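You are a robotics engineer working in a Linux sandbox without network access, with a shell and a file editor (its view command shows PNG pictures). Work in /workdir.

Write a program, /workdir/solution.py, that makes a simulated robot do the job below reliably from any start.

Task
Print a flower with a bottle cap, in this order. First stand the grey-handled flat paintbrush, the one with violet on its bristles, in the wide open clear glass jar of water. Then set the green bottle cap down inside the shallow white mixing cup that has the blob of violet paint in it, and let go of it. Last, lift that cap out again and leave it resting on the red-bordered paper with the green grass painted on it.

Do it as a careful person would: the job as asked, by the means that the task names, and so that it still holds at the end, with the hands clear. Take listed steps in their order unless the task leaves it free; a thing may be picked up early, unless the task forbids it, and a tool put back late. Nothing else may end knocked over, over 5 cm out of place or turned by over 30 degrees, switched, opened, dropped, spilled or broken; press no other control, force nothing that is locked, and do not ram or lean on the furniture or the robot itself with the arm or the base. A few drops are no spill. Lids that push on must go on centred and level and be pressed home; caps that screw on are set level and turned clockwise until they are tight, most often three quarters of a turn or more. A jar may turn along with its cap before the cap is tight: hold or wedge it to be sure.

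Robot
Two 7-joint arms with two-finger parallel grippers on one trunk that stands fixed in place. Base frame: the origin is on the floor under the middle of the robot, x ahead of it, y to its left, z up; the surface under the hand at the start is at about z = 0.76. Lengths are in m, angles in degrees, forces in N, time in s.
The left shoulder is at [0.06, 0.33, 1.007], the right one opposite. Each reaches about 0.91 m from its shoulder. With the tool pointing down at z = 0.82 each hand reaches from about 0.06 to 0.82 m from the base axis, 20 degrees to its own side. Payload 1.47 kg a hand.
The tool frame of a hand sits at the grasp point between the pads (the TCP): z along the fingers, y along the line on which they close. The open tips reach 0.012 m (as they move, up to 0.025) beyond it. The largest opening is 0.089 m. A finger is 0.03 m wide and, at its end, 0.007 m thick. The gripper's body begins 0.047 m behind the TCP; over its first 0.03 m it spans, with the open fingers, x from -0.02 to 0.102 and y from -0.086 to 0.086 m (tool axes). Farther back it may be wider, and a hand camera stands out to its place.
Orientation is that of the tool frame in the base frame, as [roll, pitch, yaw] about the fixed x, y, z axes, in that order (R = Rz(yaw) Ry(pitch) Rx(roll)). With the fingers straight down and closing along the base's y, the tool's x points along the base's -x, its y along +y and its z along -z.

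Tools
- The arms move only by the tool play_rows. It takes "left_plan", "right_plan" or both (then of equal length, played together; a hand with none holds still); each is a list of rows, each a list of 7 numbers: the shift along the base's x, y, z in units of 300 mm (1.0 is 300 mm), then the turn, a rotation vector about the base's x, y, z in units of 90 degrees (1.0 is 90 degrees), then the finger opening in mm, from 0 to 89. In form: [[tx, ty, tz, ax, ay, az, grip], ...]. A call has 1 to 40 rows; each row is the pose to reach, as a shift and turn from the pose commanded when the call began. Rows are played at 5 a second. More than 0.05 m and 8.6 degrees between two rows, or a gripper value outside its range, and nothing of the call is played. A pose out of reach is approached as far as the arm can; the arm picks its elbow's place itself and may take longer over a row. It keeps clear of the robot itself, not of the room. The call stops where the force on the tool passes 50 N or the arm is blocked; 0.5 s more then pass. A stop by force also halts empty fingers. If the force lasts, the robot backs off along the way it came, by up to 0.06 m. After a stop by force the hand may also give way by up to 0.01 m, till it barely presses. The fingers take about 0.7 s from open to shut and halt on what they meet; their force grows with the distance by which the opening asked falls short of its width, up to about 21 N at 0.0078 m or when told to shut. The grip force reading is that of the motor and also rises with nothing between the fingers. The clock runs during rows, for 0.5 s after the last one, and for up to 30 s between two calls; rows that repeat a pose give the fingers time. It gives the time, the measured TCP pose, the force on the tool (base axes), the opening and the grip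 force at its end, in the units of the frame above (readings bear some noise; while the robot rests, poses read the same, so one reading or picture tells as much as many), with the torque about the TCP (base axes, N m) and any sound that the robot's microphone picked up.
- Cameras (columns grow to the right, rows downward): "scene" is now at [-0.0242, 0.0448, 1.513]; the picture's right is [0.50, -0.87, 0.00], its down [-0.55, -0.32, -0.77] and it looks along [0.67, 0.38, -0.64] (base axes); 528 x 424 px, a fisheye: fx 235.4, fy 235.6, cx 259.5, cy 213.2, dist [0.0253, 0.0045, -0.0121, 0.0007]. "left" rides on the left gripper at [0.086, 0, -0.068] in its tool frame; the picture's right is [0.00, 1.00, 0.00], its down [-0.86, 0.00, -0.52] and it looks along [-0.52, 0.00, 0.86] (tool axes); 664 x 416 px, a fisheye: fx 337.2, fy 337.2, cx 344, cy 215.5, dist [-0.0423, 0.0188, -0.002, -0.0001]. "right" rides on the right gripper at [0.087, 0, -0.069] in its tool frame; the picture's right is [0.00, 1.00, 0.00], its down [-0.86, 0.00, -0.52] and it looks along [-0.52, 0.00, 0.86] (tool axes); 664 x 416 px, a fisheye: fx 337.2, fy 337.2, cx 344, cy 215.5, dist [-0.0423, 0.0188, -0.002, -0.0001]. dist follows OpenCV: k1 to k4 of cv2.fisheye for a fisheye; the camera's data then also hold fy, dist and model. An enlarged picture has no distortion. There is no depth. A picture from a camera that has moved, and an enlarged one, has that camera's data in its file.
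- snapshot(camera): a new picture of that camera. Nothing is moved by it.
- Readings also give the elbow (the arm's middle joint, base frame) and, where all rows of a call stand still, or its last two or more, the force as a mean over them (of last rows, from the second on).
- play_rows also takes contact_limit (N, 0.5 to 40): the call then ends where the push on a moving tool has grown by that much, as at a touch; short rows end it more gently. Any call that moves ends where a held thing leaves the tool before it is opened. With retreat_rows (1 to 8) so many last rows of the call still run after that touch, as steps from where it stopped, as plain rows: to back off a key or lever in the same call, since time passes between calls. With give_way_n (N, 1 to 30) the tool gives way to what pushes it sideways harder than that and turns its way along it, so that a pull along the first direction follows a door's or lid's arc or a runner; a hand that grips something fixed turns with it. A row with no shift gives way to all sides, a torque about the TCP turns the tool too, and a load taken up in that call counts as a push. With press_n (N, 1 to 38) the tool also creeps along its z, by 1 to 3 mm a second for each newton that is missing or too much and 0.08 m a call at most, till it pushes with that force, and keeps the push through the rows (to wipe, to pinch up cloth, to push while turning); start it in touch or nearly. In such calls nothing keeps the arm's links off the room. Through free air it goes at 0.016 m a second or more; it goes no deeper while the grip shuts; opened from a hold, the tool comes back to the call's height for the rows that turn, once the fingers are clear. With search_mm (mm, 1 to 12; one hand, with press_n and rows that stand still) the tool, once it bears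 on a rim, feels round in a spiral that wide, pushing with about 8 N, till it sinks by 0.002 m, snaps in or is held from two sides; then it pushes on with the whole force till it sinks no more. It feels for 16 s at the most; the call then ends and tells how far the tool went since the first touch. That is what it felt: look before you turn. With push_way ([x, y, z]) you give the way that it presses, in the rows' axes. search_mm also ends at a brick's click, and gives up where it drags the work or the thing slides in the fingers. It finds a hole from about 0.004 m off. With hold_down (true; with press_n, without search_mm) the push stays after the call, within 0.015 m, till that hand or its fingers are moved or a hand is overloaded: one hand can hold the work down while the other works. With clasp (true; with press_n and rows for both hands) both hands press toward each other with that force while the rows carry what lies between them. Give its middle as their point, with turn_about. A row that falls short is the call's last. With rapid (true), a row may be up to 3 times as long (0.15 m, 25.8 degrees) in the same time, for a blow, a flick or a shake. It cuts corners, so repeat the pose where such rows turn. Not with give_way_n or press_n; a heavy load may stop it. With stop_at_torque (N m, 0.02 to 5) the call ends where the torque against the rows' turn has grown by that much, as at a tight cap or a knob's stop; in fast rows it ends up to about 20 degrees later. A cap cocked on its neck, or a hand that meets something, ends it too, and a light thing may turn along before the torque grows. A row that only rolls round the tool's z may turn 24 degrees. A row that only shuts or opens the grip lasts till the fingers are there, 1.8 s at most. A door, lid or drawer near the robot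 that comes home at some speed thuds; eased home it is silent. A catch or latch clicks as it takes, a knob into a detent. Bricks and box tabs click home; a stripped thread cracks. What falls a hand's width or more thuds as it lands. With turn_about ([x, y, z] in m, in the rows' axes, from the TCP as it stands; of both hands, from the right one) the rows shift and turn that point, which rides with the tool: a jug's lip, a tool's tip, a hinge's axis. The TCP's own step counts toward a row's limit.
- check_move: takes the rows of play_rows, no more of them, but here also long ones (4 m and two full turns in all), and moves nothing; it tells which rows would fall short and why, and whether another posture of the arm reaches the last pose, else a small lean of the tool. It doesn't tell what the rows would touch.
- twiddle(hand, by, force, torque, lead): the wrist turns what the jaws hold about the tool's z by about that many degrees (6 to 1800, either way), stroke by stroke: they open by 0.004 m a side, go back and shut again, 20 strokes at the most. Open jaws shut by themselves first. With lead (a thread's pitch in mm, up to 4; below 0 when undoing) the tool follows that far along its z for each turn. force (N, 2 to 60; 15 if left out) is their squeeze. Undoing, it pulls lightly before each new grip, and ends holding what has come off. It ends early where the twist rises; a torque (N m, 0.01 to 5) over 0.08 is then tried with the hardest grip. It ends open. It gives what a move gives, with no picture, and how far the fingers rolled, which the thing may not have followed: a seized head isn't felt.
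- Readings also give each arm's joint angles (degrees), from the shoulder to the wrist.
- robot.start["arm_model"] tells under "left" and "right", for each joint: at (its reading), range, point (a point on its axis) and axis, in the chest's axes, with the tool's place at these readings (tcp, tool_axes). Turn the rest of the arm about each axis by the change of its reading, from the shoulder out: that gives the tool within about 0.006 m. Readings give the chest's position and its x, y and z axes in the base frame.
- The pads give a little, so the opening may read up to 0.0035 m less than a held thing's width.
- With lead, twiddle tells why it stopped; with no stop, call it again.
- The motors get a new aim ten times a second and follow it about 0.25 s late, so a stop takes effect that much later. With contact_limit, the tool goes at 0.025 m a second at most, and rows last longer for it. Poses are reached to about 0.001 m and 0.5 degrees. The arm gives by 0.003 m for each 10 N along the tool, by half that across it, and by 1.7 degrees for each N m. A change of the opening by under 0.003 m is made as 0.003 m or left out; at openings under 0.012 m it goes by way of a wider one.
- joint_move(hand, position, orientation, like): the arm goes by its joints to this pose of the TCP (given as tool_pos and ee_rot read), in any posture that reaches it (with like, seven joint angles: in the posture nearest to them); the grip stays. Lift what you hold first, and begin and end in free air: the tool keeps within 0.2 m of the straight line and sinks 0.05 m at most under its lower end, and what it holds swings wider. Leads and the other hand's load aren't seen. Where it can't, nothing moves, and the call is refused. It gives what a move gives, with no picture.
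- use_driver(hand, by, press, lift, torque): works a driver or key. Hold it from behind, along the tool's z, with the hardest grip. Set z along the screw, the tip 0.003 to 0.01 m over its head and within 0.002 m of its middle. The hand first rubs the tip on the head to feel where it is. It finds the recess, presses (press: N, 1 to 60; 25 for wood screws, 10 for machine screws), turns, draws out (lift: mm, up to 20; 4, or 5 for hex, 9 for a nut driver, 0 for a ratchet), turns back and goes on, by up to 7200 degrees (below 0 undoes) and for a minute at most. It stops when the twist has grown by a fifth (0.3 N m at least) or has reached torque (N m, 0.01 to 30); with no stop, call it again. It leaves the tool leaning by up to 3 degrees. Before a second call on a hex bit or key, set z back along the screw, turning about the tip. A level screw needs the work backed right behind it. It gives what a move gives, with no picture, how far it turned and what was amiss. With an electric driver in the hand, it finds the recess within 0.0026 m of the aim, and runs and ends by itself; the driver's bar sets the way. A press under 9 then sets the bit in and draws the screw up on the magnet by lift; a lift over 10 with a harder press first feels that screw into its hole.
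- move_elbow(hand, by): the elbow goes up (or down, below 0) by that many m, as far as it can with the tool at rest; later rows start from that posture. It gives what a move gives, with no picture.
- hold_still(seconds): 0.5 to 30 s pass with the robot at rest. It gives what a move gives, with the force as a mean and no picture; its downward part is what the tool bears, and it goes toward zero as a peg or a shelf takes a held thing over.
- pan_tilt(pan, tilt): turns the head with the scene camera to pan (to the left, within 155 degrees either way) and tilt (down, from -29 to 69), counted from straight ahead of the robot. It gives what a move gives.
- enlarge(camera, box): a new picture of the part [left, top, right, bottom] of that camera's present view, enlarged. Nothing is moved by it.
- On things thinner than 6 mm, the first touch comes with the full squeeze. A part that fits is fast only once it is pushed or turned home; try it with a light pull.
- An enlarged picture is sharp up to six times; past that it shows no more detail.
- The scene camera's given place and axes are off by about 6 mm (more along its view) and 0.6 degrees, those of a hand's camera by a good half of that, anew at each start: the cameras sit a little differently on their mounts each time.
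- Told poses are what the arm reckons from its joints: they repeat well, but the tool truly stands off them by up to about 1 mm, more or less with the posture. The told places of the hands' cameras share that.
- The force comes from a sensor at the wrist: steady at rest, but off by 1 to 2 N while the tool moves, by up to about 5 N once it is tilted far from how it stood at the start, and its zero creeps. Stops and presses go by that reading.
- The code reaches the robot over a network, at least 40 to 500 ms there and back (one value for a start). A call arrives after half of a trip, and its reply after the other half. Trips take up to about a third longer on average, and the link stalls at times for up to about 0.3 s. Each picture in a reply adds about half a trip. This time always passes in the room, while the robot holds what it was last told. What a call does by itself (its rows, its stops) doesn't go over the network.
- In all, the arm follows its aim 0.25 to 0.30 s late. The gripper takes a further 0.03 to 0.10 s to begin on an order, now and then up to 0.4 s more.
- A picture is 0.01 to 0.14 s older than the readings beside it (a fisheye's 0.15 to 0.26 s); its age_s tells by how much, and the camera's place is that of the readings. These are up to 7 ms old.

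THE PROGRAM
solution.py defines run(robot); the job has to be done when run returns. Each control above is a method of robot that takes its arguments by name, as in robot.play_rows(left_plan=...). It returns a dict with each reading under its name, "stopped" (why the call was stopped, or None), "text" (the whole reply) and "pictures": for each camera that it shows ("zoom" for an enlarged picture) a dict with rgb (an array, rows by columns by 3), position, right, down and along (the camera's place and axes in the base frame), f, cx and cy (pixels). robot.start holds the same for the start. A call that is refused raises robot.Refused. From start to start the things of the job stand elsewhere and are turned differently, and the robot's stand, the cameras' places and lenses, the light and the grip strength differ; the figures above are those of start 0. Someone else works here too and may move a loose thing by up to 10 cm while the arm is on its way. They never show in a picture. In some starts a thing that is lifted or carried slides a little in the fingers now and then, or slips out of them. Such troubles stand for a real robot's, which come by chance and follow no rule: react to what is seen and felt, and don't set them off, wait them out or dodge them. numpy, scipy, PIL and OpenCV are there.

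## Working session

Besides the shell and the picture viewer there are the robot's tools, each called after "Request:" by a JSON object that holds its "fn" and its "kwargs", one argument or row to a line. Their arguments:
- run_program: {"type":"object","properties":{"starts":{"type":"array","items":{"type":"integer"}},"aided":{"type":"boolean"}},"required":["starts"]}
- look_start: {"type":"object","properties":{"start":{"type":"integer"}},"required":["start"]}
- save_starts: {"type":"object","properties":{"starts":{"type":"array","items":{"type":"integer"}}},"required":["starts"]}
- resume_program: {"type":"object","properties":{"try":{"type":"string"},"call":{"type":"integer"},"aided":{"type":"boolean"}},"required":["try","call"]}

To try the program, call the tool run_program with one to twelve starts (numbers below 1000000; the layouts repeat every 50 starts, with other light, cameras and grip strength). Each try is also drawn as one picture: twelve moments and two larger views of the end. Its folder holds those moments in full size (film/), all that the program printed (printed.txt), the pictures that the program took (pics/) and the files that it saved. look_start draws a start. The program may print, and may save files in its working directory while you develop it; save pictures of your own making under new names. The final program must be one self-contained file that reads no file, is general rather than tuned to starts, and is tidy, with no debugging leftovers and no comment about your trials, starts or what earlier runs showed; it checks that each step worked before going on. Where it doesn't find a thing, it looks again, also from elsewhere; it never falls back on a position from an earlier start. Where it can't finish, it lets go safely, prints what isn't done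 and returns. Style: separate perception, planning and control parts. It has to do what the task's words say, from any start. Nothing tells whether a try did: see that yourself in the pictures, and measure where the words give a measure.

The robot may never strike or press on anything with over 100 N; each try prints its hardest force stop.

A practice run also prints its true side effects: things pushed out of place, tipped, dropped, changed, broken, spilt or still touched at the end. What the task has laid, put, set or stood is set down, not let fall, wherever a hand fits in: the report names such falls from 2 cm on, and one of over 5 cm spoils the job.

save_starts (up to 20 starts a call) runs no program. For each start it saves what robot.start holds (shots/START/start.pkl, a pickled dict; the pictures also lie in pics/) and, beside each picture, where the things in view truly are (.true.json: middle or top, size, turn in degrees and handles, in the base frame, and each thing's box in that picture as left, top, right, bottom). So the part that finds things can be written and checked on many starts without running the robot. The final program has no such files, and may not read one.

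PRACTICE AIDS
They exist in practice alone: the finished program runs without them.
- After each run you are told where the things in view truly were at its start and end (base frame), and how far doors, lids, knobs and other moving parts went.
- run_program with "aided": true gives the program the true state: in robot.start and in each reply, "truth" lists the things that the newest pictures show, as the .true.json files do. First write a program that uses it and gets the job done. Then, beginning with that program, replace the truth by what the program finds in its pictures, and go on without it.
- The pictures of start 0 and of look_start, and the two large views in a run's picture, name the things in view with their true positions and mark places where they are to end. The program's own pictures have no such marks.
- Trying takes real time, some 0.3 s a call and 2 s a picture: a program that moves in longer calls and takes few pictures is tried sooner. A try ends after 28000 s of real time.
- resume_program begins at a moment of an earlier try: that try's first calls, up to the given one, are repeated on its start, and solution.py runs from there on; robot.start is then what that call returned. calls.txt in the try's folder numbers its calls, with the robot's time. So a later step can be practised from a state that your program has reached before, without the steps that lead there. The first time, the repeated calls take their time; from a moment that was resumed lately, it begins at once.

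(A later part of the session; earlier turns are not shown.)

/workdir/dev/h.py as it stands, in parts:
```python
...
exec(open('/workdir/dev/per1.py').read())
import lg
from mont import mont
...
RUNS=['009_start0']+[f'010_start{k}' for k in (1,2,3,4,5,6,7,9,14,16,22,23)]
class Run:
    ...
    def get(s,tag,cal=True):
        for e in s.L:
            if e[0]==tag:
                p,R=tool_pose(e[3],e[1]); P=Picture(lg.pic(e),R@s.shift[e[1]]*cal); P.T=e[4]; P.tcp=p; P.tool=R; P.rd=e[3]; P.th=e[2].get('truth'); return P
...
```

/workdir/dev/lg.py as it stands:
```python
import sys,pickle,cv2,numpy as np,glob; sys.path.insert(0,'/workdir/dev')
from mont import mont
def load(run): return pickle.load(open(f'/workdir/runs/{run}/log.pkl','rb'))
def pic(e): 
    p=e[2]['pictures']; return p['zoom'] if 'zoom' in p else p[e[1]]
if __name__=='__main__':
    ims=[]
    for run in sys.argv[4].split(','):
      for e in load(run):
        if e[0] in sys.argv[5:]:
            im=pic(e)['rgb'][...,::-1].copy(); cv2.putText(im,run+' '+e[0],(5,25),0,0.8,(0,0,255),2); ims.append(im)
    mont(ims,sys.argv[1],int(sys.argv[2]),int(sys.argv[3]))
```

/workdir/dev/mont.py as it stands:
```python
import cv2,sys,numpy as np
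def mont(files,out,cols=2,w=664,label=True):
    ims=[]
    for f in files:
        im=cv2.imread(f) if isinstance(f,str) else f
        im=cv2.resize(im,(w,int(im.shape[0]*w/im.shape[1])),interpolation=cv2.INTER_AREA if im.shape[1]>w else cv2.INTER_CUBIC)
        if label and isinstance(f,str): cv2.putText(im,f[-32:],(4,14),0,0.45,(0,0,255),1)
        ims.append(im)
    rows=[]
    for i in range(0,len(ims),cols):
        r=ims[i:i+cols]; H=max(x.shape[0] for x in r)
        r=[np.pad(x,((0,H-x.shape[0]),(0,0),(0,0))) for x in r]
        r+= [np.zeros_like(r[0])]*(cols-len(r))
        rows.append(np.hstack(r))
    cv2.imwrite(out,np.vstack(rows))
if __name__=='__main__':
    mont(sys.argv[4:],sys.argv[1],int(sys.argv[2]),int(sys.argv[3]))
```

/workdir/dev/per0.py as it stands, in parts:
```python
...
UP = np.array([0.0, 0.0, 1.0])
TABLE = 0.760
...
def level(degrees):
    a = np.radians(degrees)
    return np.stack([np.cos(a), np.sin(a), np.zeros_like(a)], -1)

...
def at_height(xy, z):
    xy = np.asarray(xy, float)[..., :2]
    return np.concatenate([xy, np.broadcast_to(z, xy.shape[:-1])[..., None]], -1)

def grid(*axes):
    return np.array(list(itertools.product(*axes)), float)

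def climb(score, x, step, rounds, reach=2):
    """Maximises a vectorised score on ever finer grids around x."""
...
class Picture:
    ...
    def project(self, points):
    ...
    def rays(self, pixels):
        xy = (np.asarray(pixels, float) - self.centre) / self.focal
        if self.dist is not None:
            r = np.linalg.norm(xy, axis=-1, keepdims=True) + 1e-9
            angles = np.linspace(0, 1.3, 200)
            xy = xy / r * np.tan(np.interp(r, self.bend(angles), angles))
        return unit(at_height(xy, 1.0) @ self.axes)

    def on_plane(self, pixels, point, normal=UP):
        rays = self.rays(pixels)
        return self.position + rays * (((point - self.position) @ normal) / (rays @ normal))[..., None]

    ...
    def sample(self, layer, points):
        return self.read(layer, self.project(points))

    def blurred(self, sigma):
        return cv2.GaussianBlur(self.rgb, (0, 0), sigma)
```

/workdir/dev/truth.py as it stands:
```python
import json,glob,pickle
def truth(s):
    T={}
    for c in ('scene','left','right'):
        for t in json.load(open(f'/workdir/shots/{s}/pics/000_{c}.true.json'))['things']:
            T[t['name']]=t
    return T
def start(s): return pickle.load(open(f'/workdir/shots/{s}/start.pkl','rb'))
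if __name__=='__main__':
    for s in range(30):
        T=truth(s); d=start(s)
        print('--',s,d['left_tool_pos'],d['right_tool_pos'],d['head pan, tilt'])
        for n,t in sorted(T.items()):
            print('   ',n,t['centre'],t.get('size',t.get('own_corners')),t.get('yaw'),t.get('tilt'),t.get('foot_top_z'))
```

View /workdir/view/a.png

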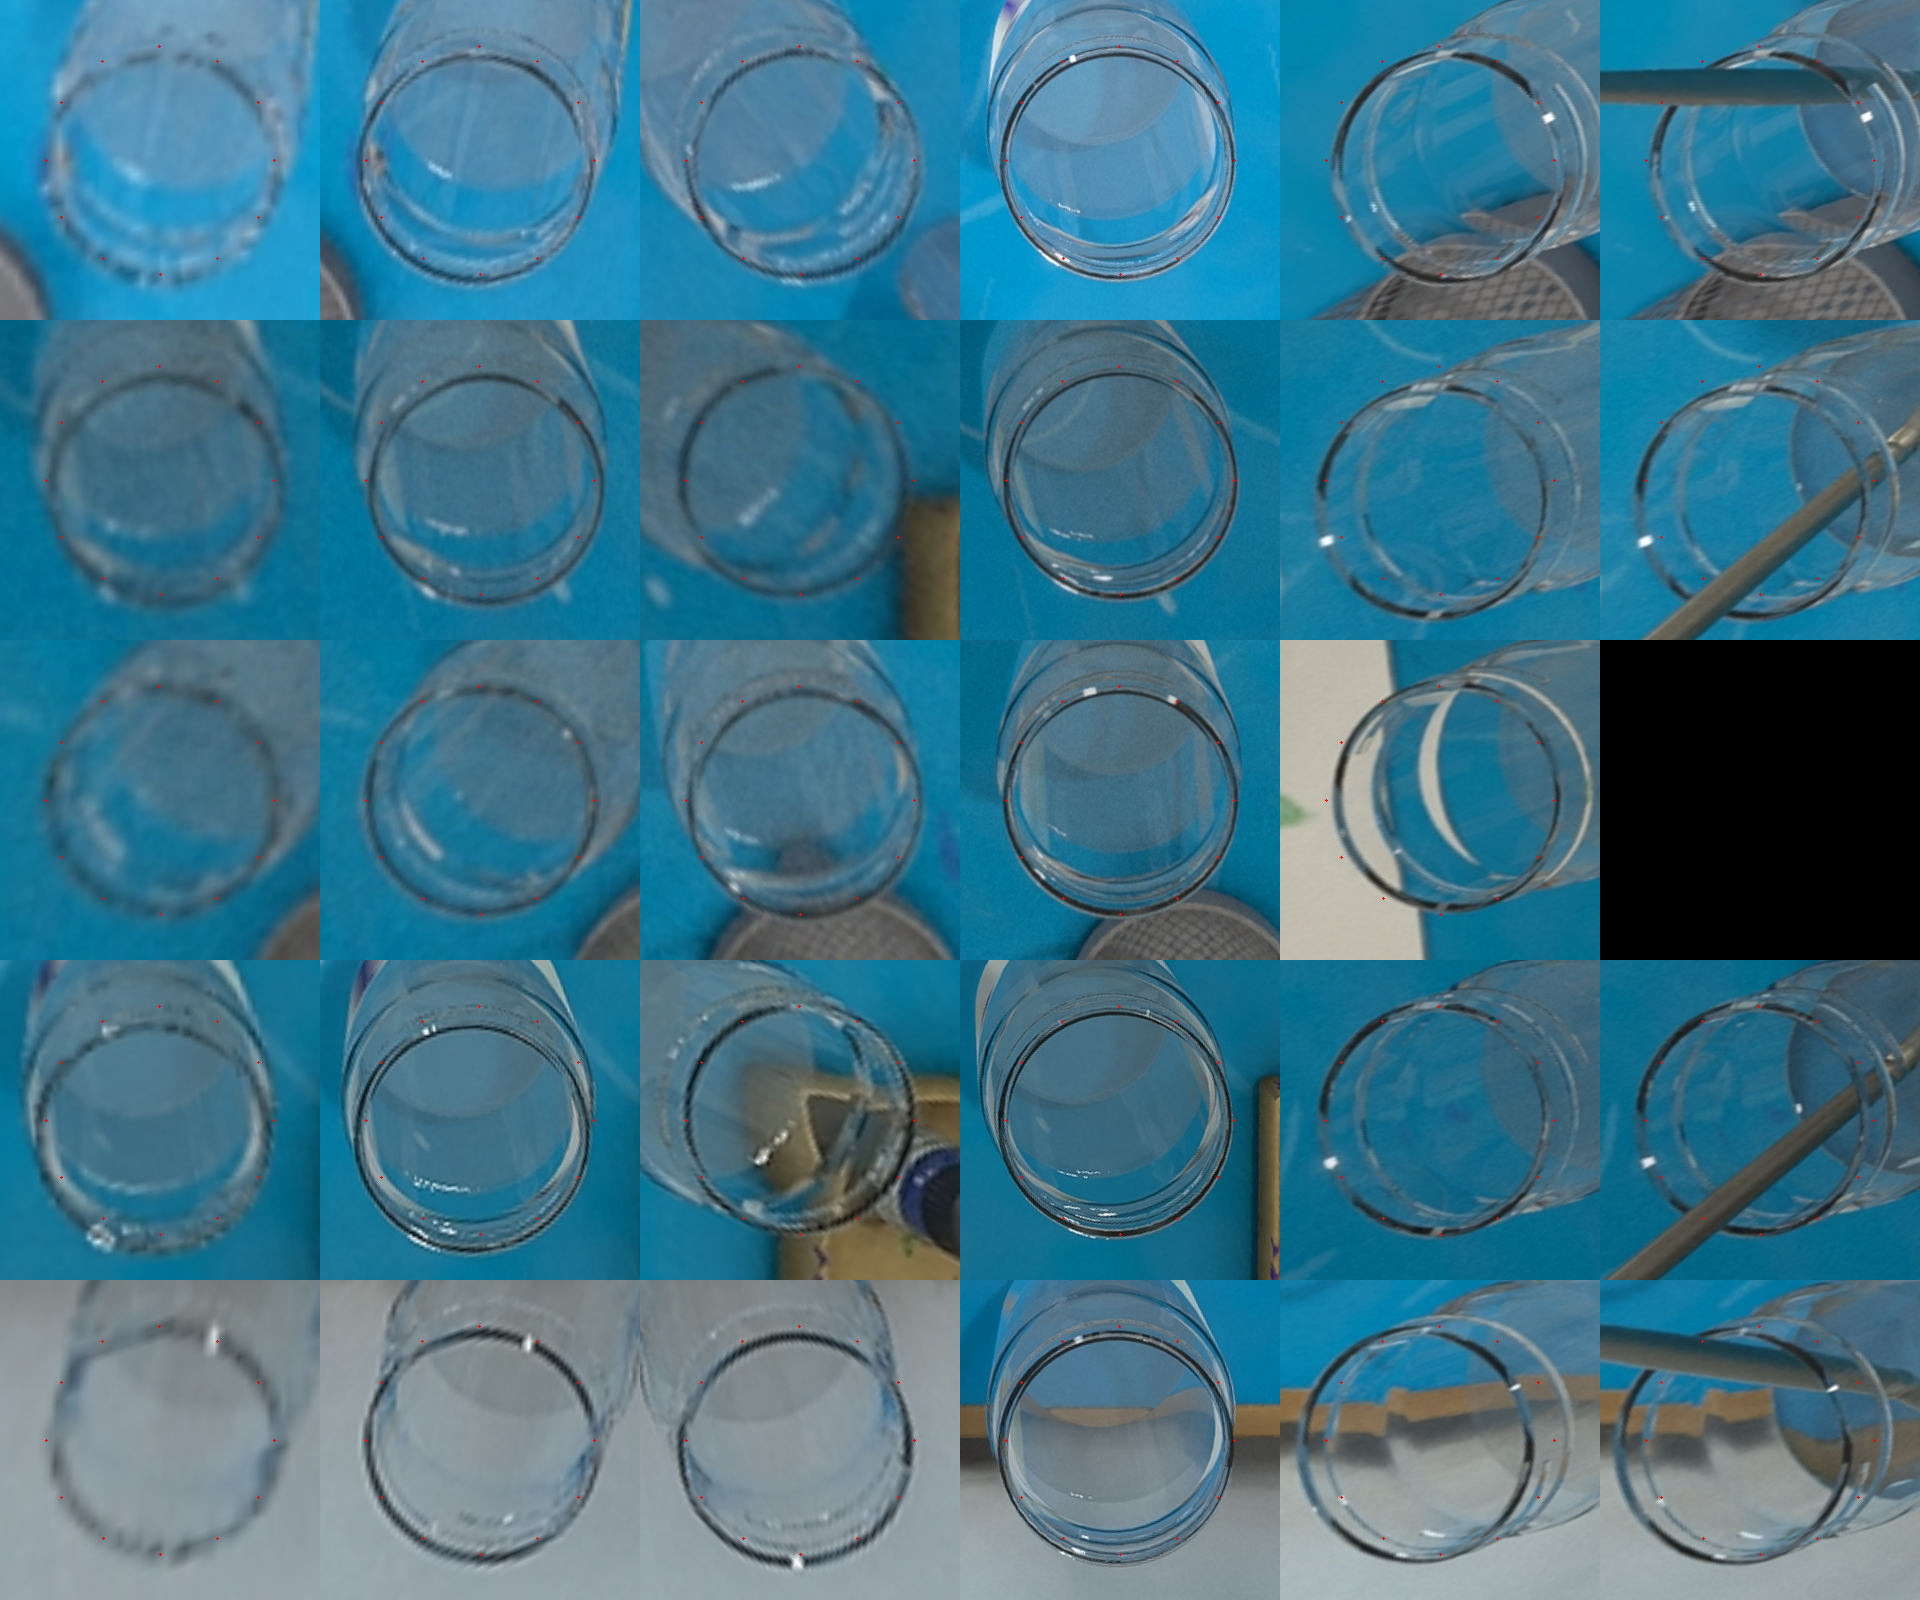

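```bash
cd /workdir; cat > dev/per2.py <<'EOF'
JAR_TOP, JAR_MOUTH = 0.8475, 0.0283

class Plan:
    """A picture redrawn as seen from straight above on a level plane; rows run along x, columns along y."""
    def __init__(self, picture, centre, z, half, cell):
        self.picture, self.cell, self.z = picture, cell, z
        self.origin = np.array(centre[:2]) - half
        steps = np.arange(int(2 * half / cell) + 1)
        self.points = self.place(np.stack(np.meshgrid(steps, steps, indexing="ij"), -1))
        self.pixels = picture.project(self.points).astype(np.float32)
        self.rgb = self.draw(picture.rgb)
        self.seen = self.draw(np.ones(picture.rgb.shape[:2], np.float32)) > 0.99

    def draw(self, layer):
        return cv2.remap(layer, self.pixels, None, cv2.INTER_LINEAR)

    def place(self, cells):
        return at_height(self.origin + np.asarray(cells) * self.cell, self.z)

def moved(layer, by):
    """The layer as read at an offset (rows, columns) from each cell."""
    return cv2.warpAffine(layer, np.array([[1.0, 0, -by[1]], [0, 1.0, -by[0]]]), layer.shape[::-1])

def peaks(layer, spacing, least, most=6):
    cells = np.argwhere((layer == ndimage.maximum_filter(layer, 2 * spacing + 1)) & (layer > least))
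    return cells[np.argsort(-layer[tuple(cells.T)])[:most]]

def rim_map(picture, centre, half, cell=0.0007, d=0.0016, sat=0.10, sig=0.7):
    plan = Plan(picture, centre, JAR_TOP, half + JAR_MOUTH, cell)
    light = np.log(plan.draw(picture.blurred(sig)[..., 1:].mean(2)) + 20)
    ways = level(np.arange(0, 180, 7.5))[:, :2]
    lines = [np.minimum(moved(light, w * d / cell), moved(light, -w * d / cell)) - light for w in ways]
    lines = [np.clip(line / sat, 0, 1) for line in lines]
    total = np.zeros_like(light)
    for k, way in enumerate(ways):
        line = cv2.dilate(lines[k] - lines[k - 12], np.ones((2, 2))) * plan.seen
        total += moved(line, way * JAR_MOUTH / cell) + moved(line, -way * JAR_MOUTH / cell)
    return plan, total / 48
EOF
sed -i "s#^import lg#exec(open('/workdir/dev/per2.py').read())\nimport lg#" dev/h.py
cat > dev/t4.py <<'EOF'
from h import *
R=[Run(n) for n in RUNS]
for kw in (dict(),dict(d=0.0022),dict(sat=0.05),dict(sat=0.05,d=0.0022),dict(sat=0.2)):
  print(kw)
  for tag in ('sv1','sv1z','sv2z','jar1','obs0','obs1','obs4'):
    out=[];t0=time.time()
    for r in R:
        P=r.get(tag)
        if P is None: continue
        c=r.c(P,'water jar')
        pl,m=rim_map(P,*(([0.8,-0.22],0.3) if tag[0]=='s' else (c,0.12)),**kw)
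        near=np.linalg.norm(pl.points[...,:2]-c[:2],axis=-1)<0.012
        k=np.unravel_index(np.argmax(m*near),m.shape)
        out.append([m[k],(m*~near).max(),*(pl.place(k)-c)[:2]*1000])
    o=np.array(out); print(' ',tag,'true',np.sort(o[:,0])[[0,1,len(o)//2]].round(2),'false',np.sort(o[:,1])[[-1,-2,len(o)//2]].round(2),'err',o[:,2:].mean(0).round(1),o[:,2:].std(0).round(1),round((time.time()-t0)/len(o),2))
EOF
cd dev; python3 t4.py
```

```text
{}
  sv1 true [0.16 0.19 0.31] false [0.32 0.31 0.26] err [0.4 1.4] [2.9 2. ] 0.33
  sv1z true [0.63 0.65 0.81] false [0.51 0.43 0.38] err [1.3 0.4] [2.  1.7] 0.3
  sv2z true [0.52 0.6  0.83] false [0.46 0.46 0.35] err [1.2 0.4] [1.2 1.3] 0.31
  jar1 true [0.71 0.75 0.78] false [0.5  0.49 0.35] err [0.9 0.1] [1. 1.] 0.07
  obs0 true [0.68 0.68 0.8 ] false [0.37 0.37 0.3 ] err [ 1.4 -1.5] [1.9 3.7] 0.07
  obs1 true [0.58 0.65 0.79] false [0.36 0.36 0.3 ] err [ 1.2 -1.6] [1.9 3.2] 0.07
  obs4 true [0.57 0.6  0.72] false [0.36 0.35 0.33] err [ 1.3 -1.7] [1.9 3.5] 0.07
{'d': 0.0022}
  sv1 true [0.3  0.32 0.52] false [0.42 0.39 0.33] err [0.4 1.3] [2.8 1.9] 0.33
  sv1z true [0.7  0.76 0.9 ] false [0.56 0.55 0.47] err [1.4 0.3] [2.2 1.7] 0.31
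  sv2z true [0.62 0.68 0.89] false [0.58 0.54 0.42] err [1.2 0.4] [1.2 1.2] 0.32
  jar1 true [0.78 0.84 0.89] false [0.57 0.57 0.45] err [0.7 0.1] [0.9 1. ] 0.07
  obs0 true [0.73 0.74 0.87] false [0.41 0.4  0.35] err [ 1.4 -1.4] [2.  3.7] 0.07
  obs1 true [0.62 0.7  0.84] false [0.44 0.39 0.36] err [ 1.1 -1.9] [1.9 3.2] 0.07
  obs4 true [0.61 0.63 0.74] false [0.44 0.42 0.37] err [ 1.2 -1.9] [1.9 3.2] 0.07
{'sat': 0.05}
  sv1 true [0.3  0.35 0.55] false [0.42 0.42 0.37] err [0.4 1.3] [2.9 1.9] 0.34
  sv1z true [0.7  0.78 0.88] false [0.59 0.55 0.48] err [1.4 0.3] [2.2 1.7] 0.31
  sv2z true [0.64 0.74 0.88] false [0.58 0.52 0.45] err [1.2 0.4] [1.2 1.3] 0.31
  jar1 true [0.75 0.76 0.8 ] false [0.57 0.55 0.44] err [0.9 0. ] [1.1 1. ] 0.07
  obs0 true [0.74 0.74 0.83] false [0.5  0.49 0.43] err [ 1.4 -1.5] [1.9 3.7] 0.07
  obs1 true [0.63 0.69 0.79] false [0.5  0.48 0.43] err [ 1.2 -1.7] [1.9 3. ] 0.07
  obs4 true [0.61 0.64 0.73] false [0.55 0.53 0.49] err [ 1.3 -1.7] [1.9 3.5] 0.07
{'sat': 0.05, 'd': 0.0022}
  sv1 true [0.52 0.52 0.74] false [0.54 0.52 0.48] err [0.4 1.3] [2.8 1.9] 0.34
  sv1z true [0.78 0.85 0.92] false [0.62 0.59 0.56] err [1.2 0.2] [2.  1.7] 0.32
  sv2z true [0.73 0.75 0.9 ] false [0.67 0.64 0.57] err [1.1 0.4] [1.1 1.3] 0.32
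  jar1 true [0.79 0.83 0.89] false [0.65 0.63 0.53] err [0.7 0. ] [0.8 1.1] 0.08
  obs0 true [0.78 0.78 0.87] false [0.55 0.54 0.44] err [ 1.4 -1.4] [1.9 3.7] 0.08
  obs1 true [0.68 0.74 0.86] false [0.56 0.54 0.47] err [ 1.1 -2. ] [2.  3.1] 0.07
  obs4 true [0.64 0.67 0.75] false [0.57 0.57 0.49] err [ 1.2 -1.9] [2.  3.5] 0.08
{'sat': 0.2}
  sv1 true [0.08 0.1  0.16] false [0.19 0.18 0.14] err [0.4 1.4] [2.9 2. ] 0.32
  sv1z true [0.38 0.38 0.62] false [0.36 0.34 0.28] err [1.3 0.2] [2.3 1.7] 0.31
  sv2z true [0.33 0.36 0.66] false [0.3  0.29 0.22] err [1.2 0.4] [1.3 1.3] 0.29
  jar1 true [0.66 0.68 0.74] false [0.39 0.36 0.27] err [0.9 0.1] [0.9 1. ] 0.07
  obs0 true [0.6  0.6  0.74] false [0.28 0.23 0.19] err [ 1.3 -1.4] [2.  3.8] 0.07
  obs1 true [0.52 0.59 0.75] false [0.27 0.23 0.2 ] err [ 1.2 -1.7] [1.9 3.3] 0.07
  obs4 true [0.52 0.53 0.67] false [0.25 0.23 0.19] err [ 1.3 -1.7] [1.9 3.5] 0.07
```

```bash
cd /workdir; python3 dev/lg.py view/a.png 5 384 010_start1,010_start9,010_start23,009_start0 cap1 cup1 cup2 cup4 end;  python3 dev/lg.py view/b.png 3 640 010_start1,010_start9,010_start23 capwide capheld paper
```

```text
(no output)
```

View /workdir/view/a.png

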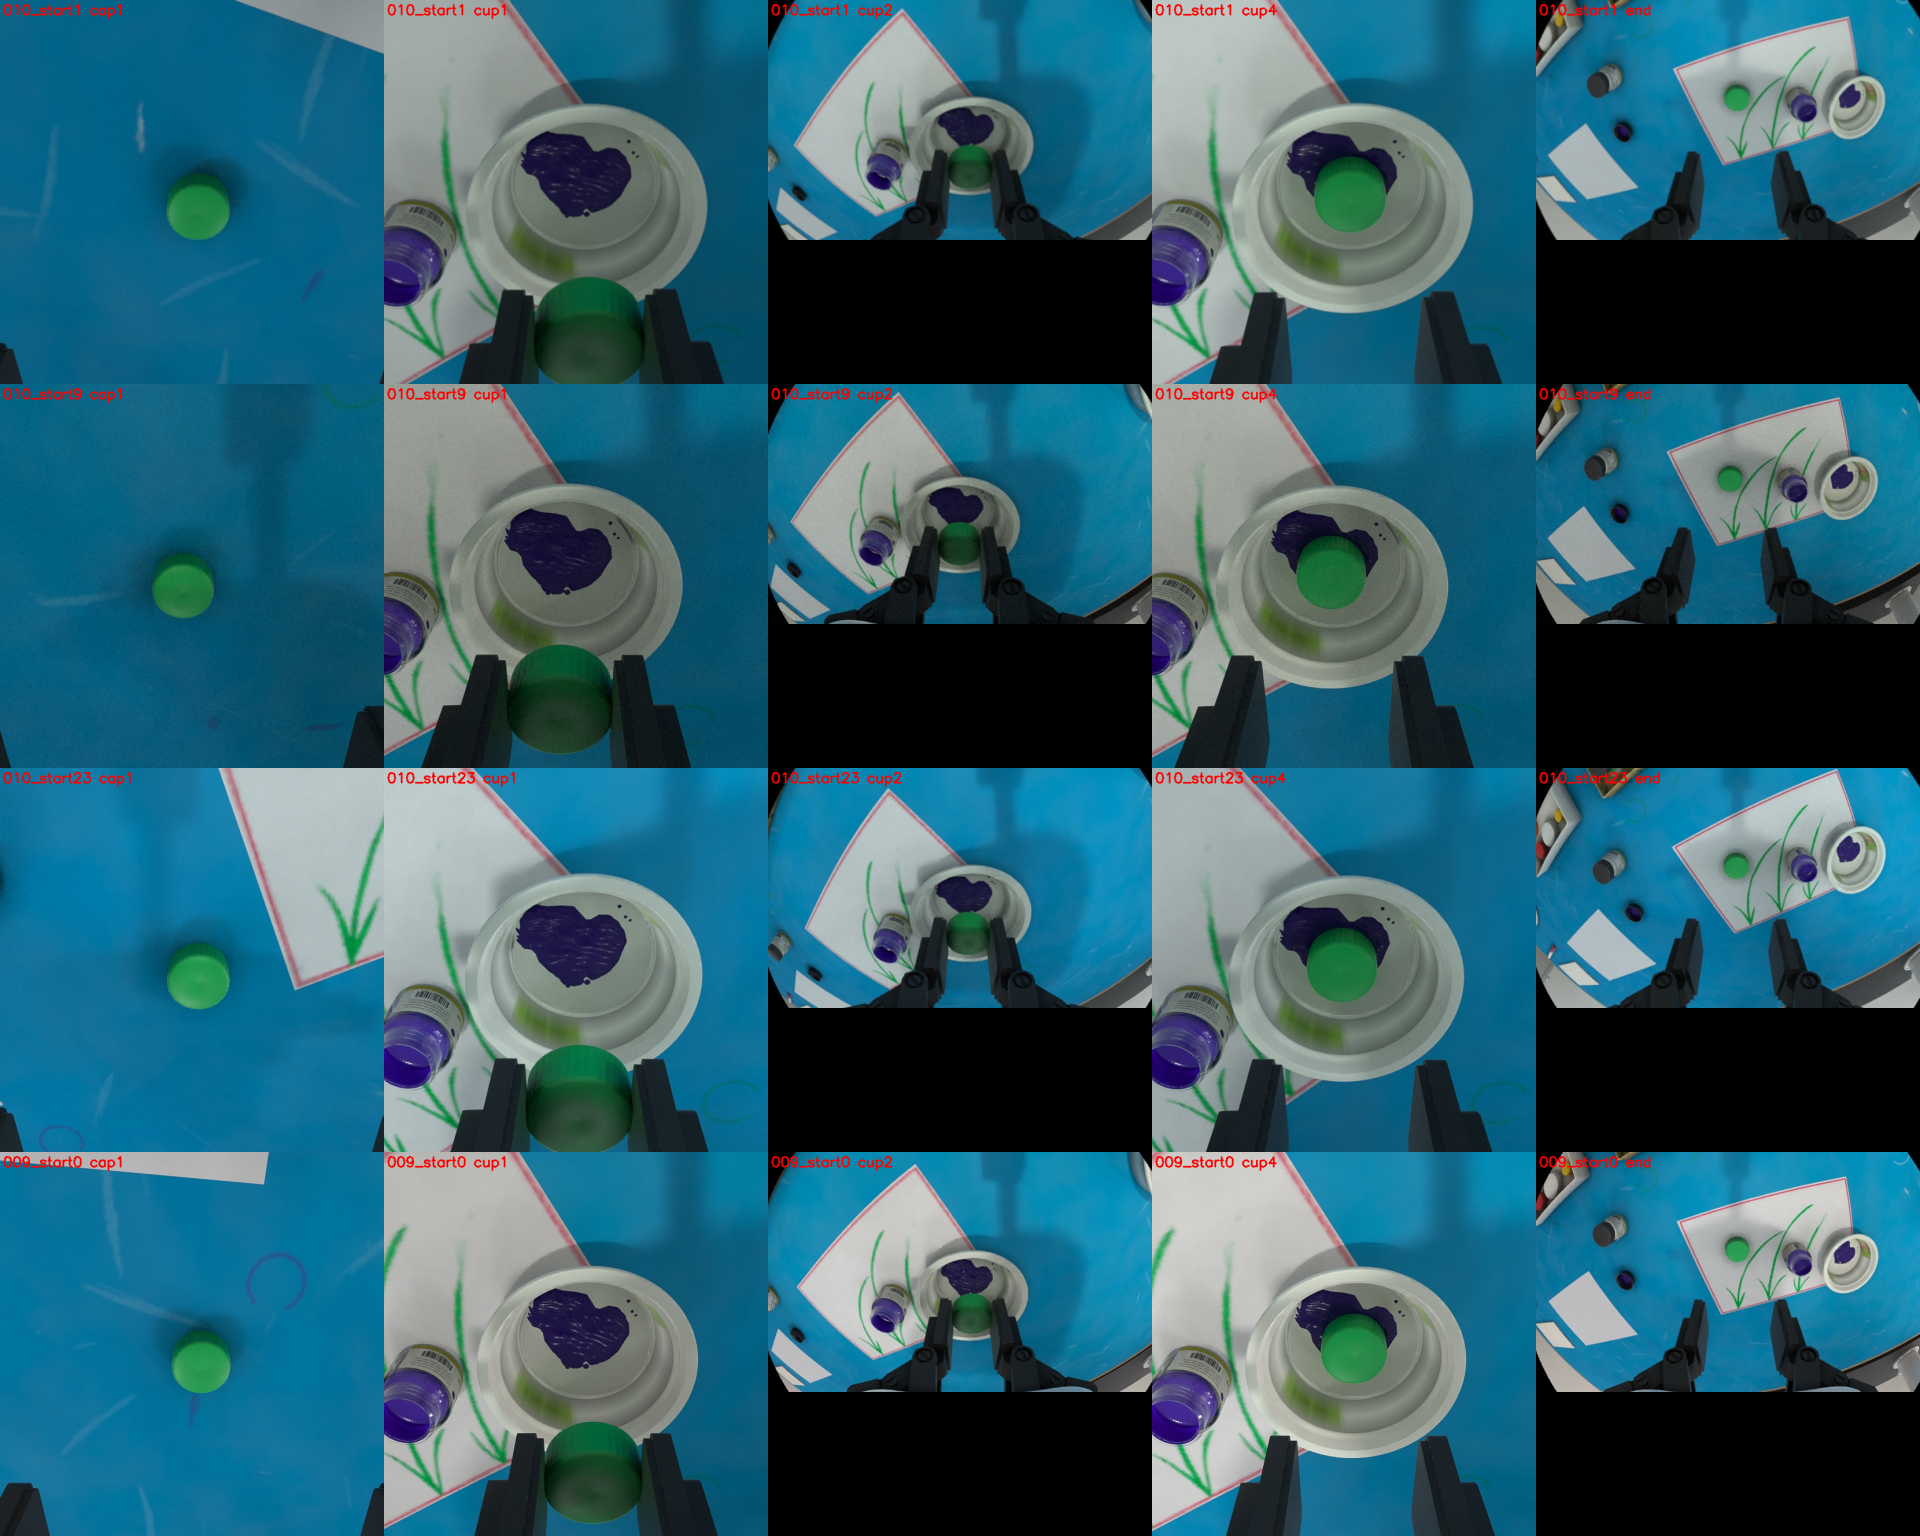

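View /workdir/view/b.png

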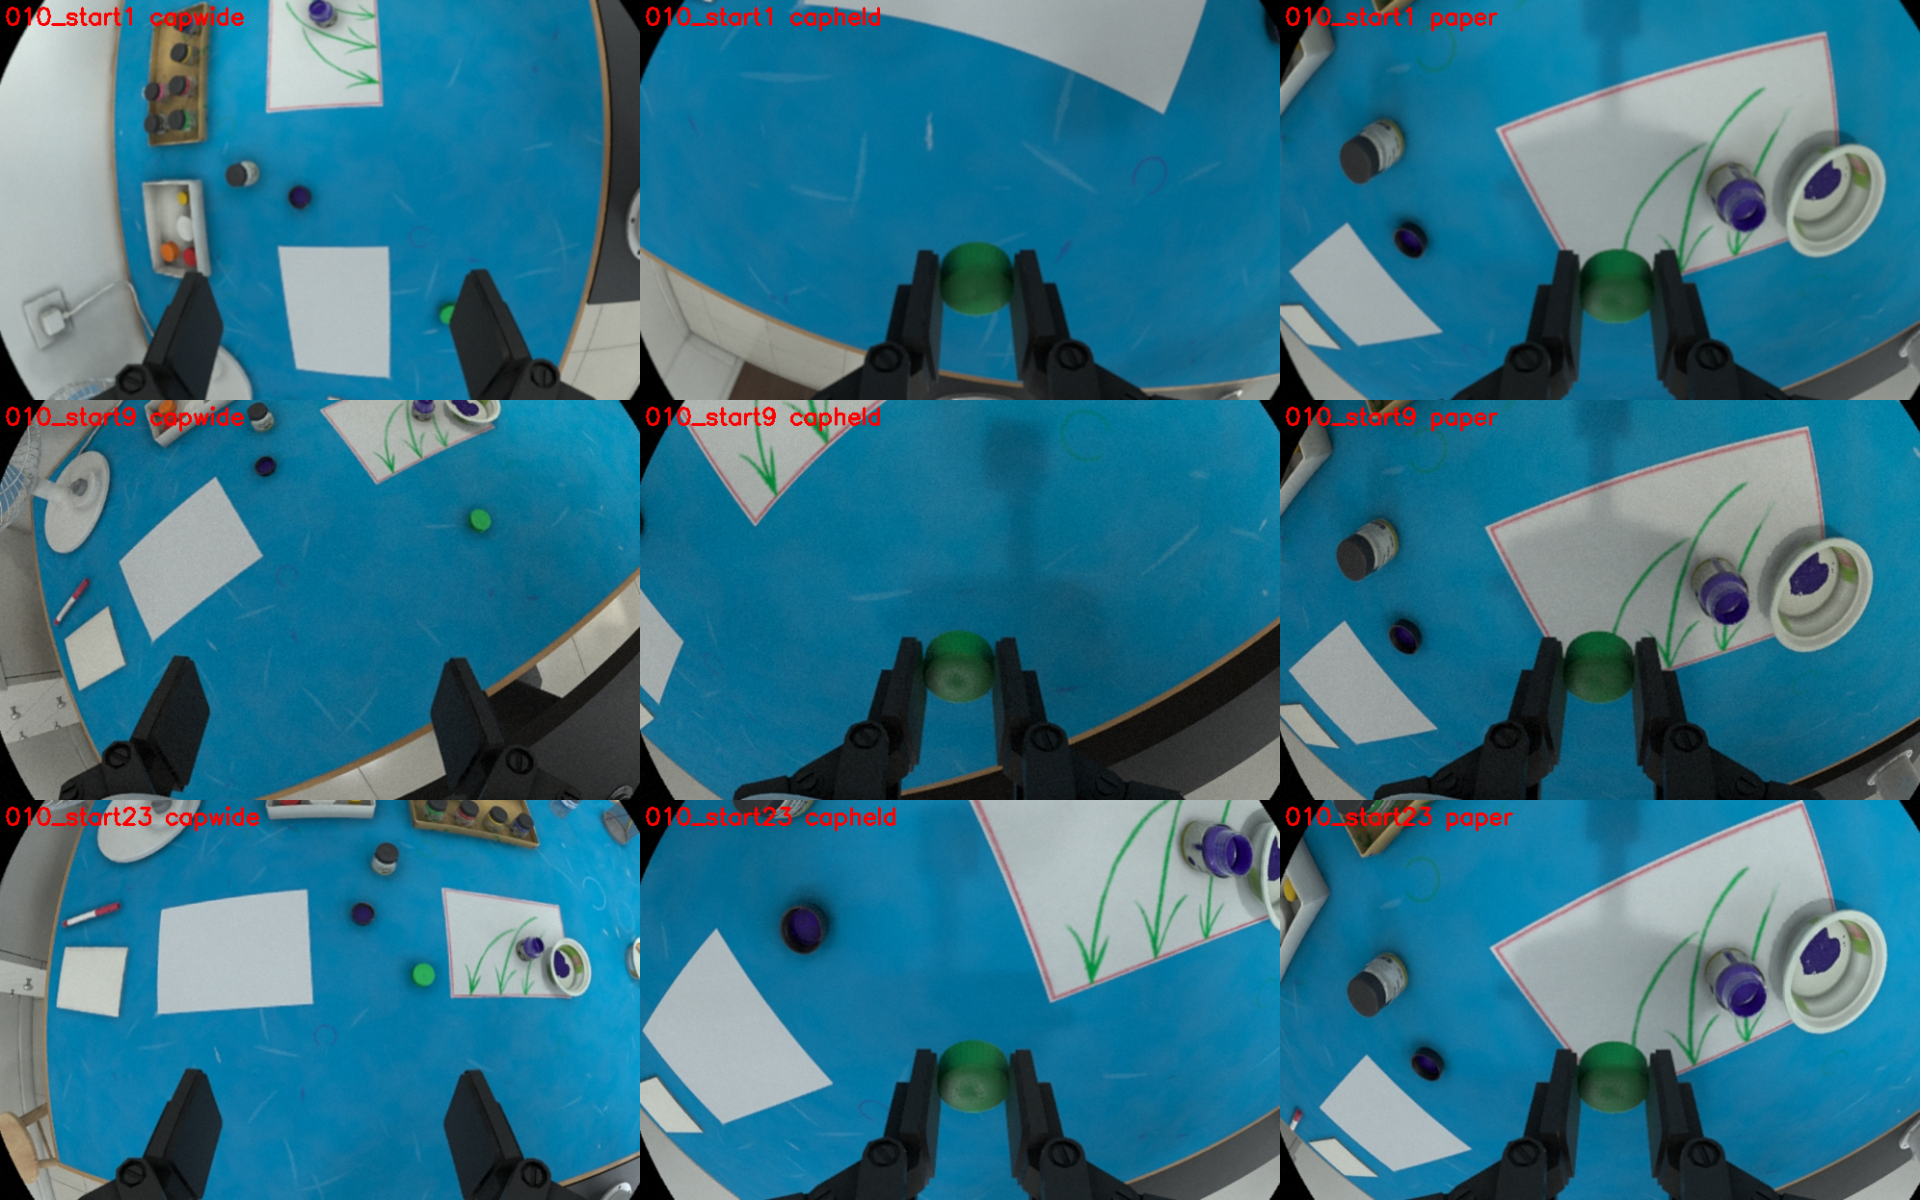

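```bash
cd /workdir; cat > dev/per2.py <<'EOF'
JAR_TOP, JAR_MOUTH, JAR_FLOOR = 0.8475, 0.0283, 0.768
CUP_TOP, CUP_RIM, CUP_INSIDE, CUP_FLOOR = 0.7905, 0.0425, 0.030, 0.7625
CAP_RADIUS, CAP_HEIGHT = 0.014, 0.013
BRUSH_LENGTH, BRUSH_RADIUS = 0.187, 0.004
PAPER_HALF = np.array([0.1025, 0.0715])

def ramp(value, low, high):
    return np.clip((value - low) / (high - low), 0, 1)

def green(rgb):
    r, g, b = np.moveaxis(rgb, -1, 0)
    return ramp((g - np.maximum(1.2 * r, b)) / (g + 10), 0.05, 0.25)

def violet(rgb):
    r, g, b = np.moveaxis(rgb, -1, 0)
    return ramp((r + 2) / (g + 2), 0.8, 1.1) * ramp(b / (np.maximum(g, 0.8 * r) + 8), 1.3, 1.8)

def red(rgb):
    r, g, b = np.moveaxis(rgb, -1, 0)
    return ramp((r - g) / (r + 10), 0.06, 0.2) * ramp(b / (g + 1), 0.8, 0.95)

def blue(rgb):
    r, g, b = np.moveaxis(rgb, -1, 0)
    return ramp((np.minimum(g, b) - r) / (g + 10), 0.25, 0.45) * ramp(b / (g + 1), 0.8, 1.0)

def grey(rgb):
    r, g, b = np.moveaxis(rgb, -1, 0)
    return ramp(np.minimum(g, b) / (r + 1), 0.55, 0.7) * ramp(r / (np.maximum(g, b) + 1), 0.2, 0.45)

def moved(layer, by):
    """The layer as read at an offset (rows, columns) from each cell."""
    return cv2.warpAffine(layer, np.array([[1.0, 0, -by[1]], [0, 1.0, -by[0]]]), layer.shape[::-1])

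def turned(points, degrees):
    """Level points given as (along, across), for each of the headings."""
    way = level(np.asarray(degrees, float))[..., None, :]
    return points[:, :1] * way + points[:, 1:] * np.cross(UP, way)

class Plan:
    """A picture redrawn as seen from straight above on a level plane; rows run along x, columns along y."""
    def __init__(self, picture, centre, z, half, cell):
        self.cell, self.z, self.origin = cell, z, np.array(centre[:2]) - half
        steps = np.arange(int(2 * half / cell) + 1)
        self.points = self.place(np.stack(np.meshgrid(steps, steps, indexing="ij"), -1))
        self.pixels = picture.project(self.points).astype(np.float32)
        self.rgb = self.draw(picture.blurred(0.7))
        self.seen = self.draw(np.ones(picture.rgb.shape[:2], np.float32)) > 0.99

    def draw(self, layer):
        return cv2.remap(layer, self.pixels, None, cv2.INTER_LINEAR)

    def place(self, cells):
        return at_height(self.origin + np.asarray(cells) * self.cell, self.z)

    def peaks(self, layer, least, most=5):
        cells = np.argwhere((layer == ndimage.maximum_filter(layer, int(0.03 / self.cell))) & (layer > least))
        cells = cells[np.argsort(-layer[tuple(cells.T)])[:most]]
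        return [(self.place(cell), layer[tuple(cell)]) for cell in cells]

    def ring(self, responses, radius):
        """Mean round a circle of responses that belong to evenly spaced radial directions."""
        ways = level(np.arange(len(responses)) * 360 / len(responses))[:, :2] * radius / self.cell
        return sum(moved(response * self.seen, way) for response, way in zip(responses, ways)) / len(ways)

    def match(self, stencils, headings):
        """Best place and heading of a shape, given as (layer, points, weight) parts."""
        reach = int(max(np.linalg.norm(points, axis=1).max() for _, points, _ in stencils) / self.cell) + 2
        best = (None, 0.0, -np.inf)
        for heading in headings:
            total = 0
            for layer, points, weight in stencils:
                kernel = np.zeros((2 * reach + 1,) * 2, np.float32)
                cells = np.round(turned(points, heading)[:, :2] / self.cell).astype(int) + reach
                np.add.at(kernel, tuple(cells.T), weight / len(points))
                total = total + cv2.filter2D(layer, -1, kernel, borderType=cv2.BORDER_CONSTANT)
            cell = np.unravel_index(np.argmax(total), total.shape)
            if total[cell] > best[2]:
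                best = (self.place(cell), heading, total[cell])
        return best

def find_jars(picture, centre, half):
    """Places where the thin dark ring of a glass mouth shows, with their scores, the best first."""
    plan = Plan(picture, centre, JAR_TOP, half + JAR_MOUTH, 0.0007)
    light = np.log(plan.rgb[..., 1:].mean(2) + 20)
    steps = level(np.arange(0, 180, 7.5))[:, :2] * 0.002 / plan.cell
    lines = [ramp(np.minimum(moved(light, step), moved(light, -step)) - light, 0, 0.08) for step in steps]
    radial = [cv2.dilate(lines[k] - lines[k - 12], np.ones((2, 2))) for k in range(24)]
    score = plan.ring(radial * 2, JAR_MOUTH)
    return plan.peaks(score - cv2.GaussianBlur(score, (0, 0), 0.006 / plan.cell), 0.1)

def find_cup(picture, centre, half):
    """Middle of the rim of the white cup that holds violet paint, or None."""
    plan = Plan(picture, centre, CUP_TOP, half + CUP_RIM, 0.001)
    light = np.log(plan.rgb[..., 0] + 30)
    ways = level(np.arange(0, 360, 7.5))
    edges = [ramp(moved(light, -1.5 * way) - moved(light, 1.5 * way), 0, 0.3) for way in ways]
    inner = [ramp(moved(light, 1.5 * way) - moved(light, -1.5 * way), 0, 0.15) for way in ways]
    floor = at_height(grid(*[np.linspace(-0.018, 0.018, 13)] * 2), CUP_FLOOR - CUP_TOP)
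    light = np.log(picture.blurred(1.0)[..., 0] + 30)

    def outline(places):
        rim = at_height(places, CUP_TOP)[:, None] + CUP_RIM * ways
        return ramp(picture.sample(light, rim - 0.0008 * ways) - picture.sample(light, rim + 0.0008 * ways), 0, 1).mean(1)
    out=[]
    for place, s in plan.peaks(plan.ring(edges, CUP_RIM), 0.3):
        paint = violet(picture.sample(picture.rgb, place + floor)).mean()
        out.append((at_height(climb(outline, place[:2], [0.0007] * 2, 4)[0], CUP_TOP),s,paint))
    return out

def find_caps(picture, floor=TABLE):
    """Middle of the top of the green cap that stands on a surface of this height, or None."""
    layer = green(picture.blurred(0.7))
    ways = level(np.arange(0, 360, 10.0))
    top = floor + CAP_HEIGHT

    def outline(places):
        edge = at_height(places, top)[:, None] + CAP_RADIUS * ways
        edge[..., 2] -= CAP_HEIGHT * (((edge - picture.position) * ways).sum(-1) < 0)
        inside = picture.sample(layer, edge - 0.0015 * ways) + picture.sample(layer, edge - 0.006 * ways) / 2
        return (inside / 1.5 - picture.sample(layer, edge + 0.0015 * ways)).mean(1)

    count, _, stats, middles = cv2.connectedComponentsWithStats(cv2.erode(np.uint8(layer > 0.5), np.ones((3, 3))))
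    found = []
    for area, pixel in zip(stats[1:, cv2.CC_STAT_AREA], middles[1:]):
        place = picture.on_plane(pixel, (top - CAP_HEIGHT / 2) * UP)
        expected = np.pi * (picture.focal[0] * CAP_RADIUS / np.linalg.norm(place - picture.position)) ** 2
        if picture.rays(pixel)[2] < -0.3 and 0.25 < area / expected < 3:
            place, score = climb(outline, place[:2], [0.002] * 2, 6)
            found.append((at_height(place, top), score))
    return sorted(found, key=lambda f: -f[1])
EOF
cat > dev/t5.py <<'EOF'
from h import *
R=[Run(n) for n in RUNS]
import truth
for tag in ('sv1z','sv2z','jar1','obs0','obs1','obs2','obs4'):
    out=[]
    for r in R:
        P=r.get(tag)
        if P is None: continue
        c=r.c(P,'water jar')
        F=find_jars(P,*(([0.8,-0.22],0.3) if tag[0]=='s' else (c,0.12)))
        t=[f for f in F if np.linalg.norm((f[0]-c)[:2])<0.012]; fl=[f[1] for f in F if np.linalg.norm((f[0]-c)[:2])>=0.012]
        out.append([t[0][1],max(fl+[0]),*(t[0][0]-c)[:2]*1000])
    o=np.array(out); print(' ',tag,'true',np.sort(o[:,0])[[0,1,len(o)//2]].round(2),'false',np.sort(o[:,1])[[-1,-2,len(o)//2]].round(2),'err',o[:,2:].mean(0).round(1),o[:,2:].std(0).round(1))
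for cal in (True,False):
  for tag in ('brush1','brush2','cup1','cup2','cup3','cup4','paper','end'):
    out=[]
    for r in R:
        P=r.get(tag,cal)
        if P is None: continue
        c=r.c(P,'mixing cup')
        F=find_cup(P,c,0.12)
        t=[f for f in F if np.linalg.norm((f[0]-c)[:2])<0.012]; fl=[f[1] for f in F if np.linalg.norm((f[0]-c)[:2])>=0.012 and f[2]>0.03]
        if not t: print('miss',r.name,tag); continue
        out.append([t[0][1],max(fl+[0]),*(P.tool.T@((t[0][0]-c)*[1,1,0]))[:2]*1000,t[0][2]])
    o=np.array(out); print('cup',cal,tag,'true',np.sort(o[:,0])[[0,1,len(o)//2]].round(2),'false',np.sort(o[:,1])[[-1,-2,len(o)//2]].round(2),'err',o[:,2:4].mean(0).round(1),o[:,2:4].std(0).round(1),o[:,4].min().round(2))
  for tag in ('capwide','cap1','cap2','cup4','end'):
    out=[]
    for r in R:
        P=r.get(tag,cal)
        if P is None or r.get('end') is None: continue
        c=r.c(P,'bottle cap')
        F=find_caps(P,CUP_FLOOR if tag=='cup4' else TABLE)
        t=[f for f in F if np.linalg.norm((f[0]-c)[:2])<0.012]; fl=[f[1] for f in F if np.linalg.norm((f[0]-c)[:2])>=0.012]
        if not t: print('miss',r.name,tag); continue
        out.append([t[0][1],max(fl+[0]),*(P.tool.T@((t[0][0]-c)*[1,1,0]))[:2]*1000])
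    o=np.array(out); print('cap',cal,tag,'true',np.sort(o[:,0])[[0,1,len(o)//2]].round(2),'false',np.sort(o[:,1])[[-1,-2,len(o)//2]].round(2),'err',o[:,2:4].mean(0).round(1),o[:,2:4].std(0).round(1))
EOF
cd dev; python3 t5.py
```

```text
  sv1z true [0.57 0.62 0.71] false [0.35 0.32 0.29] err [1.3 0.3] [2.2 1.7]
  sv2z true [0.48 0.54 0.68] false [0.38 0.34 0.26] err [1.2 0.4] [1.2 1.2]
  jar1 true [0.58 0.6  0.65] false [0.38 0.38 0.28] err [0.8 0.2] [0.9 1. ]
  obs0 true [0.54 0.54 0.66] false [0.29 0.29 0.21] err [ 1.5 -1.4] [2.  3.8]
  obs1 true [0.45 0.5  0.63] false [0.3  0.29 0.22] err [ 1.1 -2. ] [1.9 3.2]
  obs2 true [0.44 0.49 0.56] false [0.39 0.38 0.32] err [ 1.2 -1.9] [1.9 3.4]
  obs4 true [0.42 0.45 0.54] false [0.33 0.33 0.29] err [ 1.4 -1.9] [1.9 3.2]
cup True brush1 true [0.61 0.62 0.64] false [0.4  0.39 0.38] err [0.2 1. ] [0.7 0.9] 0.23
cup True brush2 true [0.67 0.68 0.71] false [0. 0. 0.] err [-0.3 -0. ] [0.4 0.9] 0.25
cup True cup1 true [0.59 0.6  0.65] false [0.34 0.34 0.3 ] err [ 0.9 -0.1] [1.1 1.2] 0.51
cup True cup2 true [0.6  0.67 0.68] false [0.41 0.4  0.38] err [ 1.9 -0.4] [1.1 1. ] 0.39
cup True cup3 true [0.58 0.65 0.69] false [0.4  0.36 0.34] err [ 2.6 -0.7] [0.9 1.3] 0.0
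cup True cup4 true [0.75 0.77 0.83] false [0. 0. 0.] err [ 1.  -0.4] [1.  1.5] 0.06
cup True paper true [0.94 0.95 0.97] false [0.35 0.35 0.35] err [ 0.5 -1.8] [1.3 2. ] 0.36
cup True end true [0.94 0.95 0.96] false [0.4  0.39 0.37] err [ 0.3 -1.3] [1.4 1.5] 0.43
cap True capwide true [0.51 0.82 0.9 ] false [0. 0. 0.] err [ 0.6 -0.9] [1.4 2. ]
cap True cap1 true [1. 1. 1.] false [0.19 0.18 0.  ] err [0.4 0.5] [1.2 1.5]
cap True cap2 true [0.9  0.92 0.95] false [0. 0. 0.] err [1.5 0.1] [1.  1.2]
cap True cup4 true [1. 1. 1.] false [0. 0. 0.] err [0.6 0.3] [1.1 1.5]
cap True end true [0.99 0.99 1.  ] false [0.15 0.13 0.  ] err [0.7 0. ] [1.  1.5]
cup False brush1 true [0.58 0.61 0.65] false [0.41 0.4  0.37] err [-0.6  0.8] [1.9 1.5] 0.24
cup False brush2 true [0.64 0.65 0.7 ] false [0. 0. 0.] err [-1.1 -0.1] [1.2 1.6] 0.26
cup False cup1 true [0.58 0.59 0.61] false [0.36 0.33 0.31] err [1.2 1. ] [3.3 3.3] 0.51
cup False cup2 true [0.49 0.54 0.66] false [0.41 0.4  0.39] err [2.3 0.7] [3.5 3.3] 0.39
cup False cup3 true [0.42 0.51 0.67] false [0.38 0.37 0.35] err [2.8 0.3] [4.3 3.8] 0.0
cup False cup4 true [0.68 0.69 0.8 ] false [0.31 0.   0.  ] err [1.6 0.7] [3.6 3.9] 0.06
cup False paper true [0.86 0.92 0.96] false [0.38 0.37 0.35] err [ 0.9 -0.3] [3.3 5.7] 0.37
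cup False end true [0.91 0.92 0.95] false [0.38 0.37 0.37] err [ 0.8 -0. ] [3.1 4.8] 0.46
cap False capwide true [0.54 0.81 0.88] false [0. 0. 0.] err [0.9 1.1] [2.1 4.2]
cap False cap1 true [0.93 1.   1.  ] false [0.19 0.18 0.  ] err [0.9 1.4] [3.3 3.4]
cap False cap2 true [0.64 0.81 0.96] false [0. 0. 0.] err [1.5 1. ] [3.8 3.4]
cap False cup4 true [0.98 1.   1.  ] false [0.15 0.   0.  ] err [1.  1.2] [3.4 3.6]
cap False end true [0.95 0.99 1.  ] false [0.15 0.14 0.  ] err [1.1 1. ] [3.4 3.8]
```

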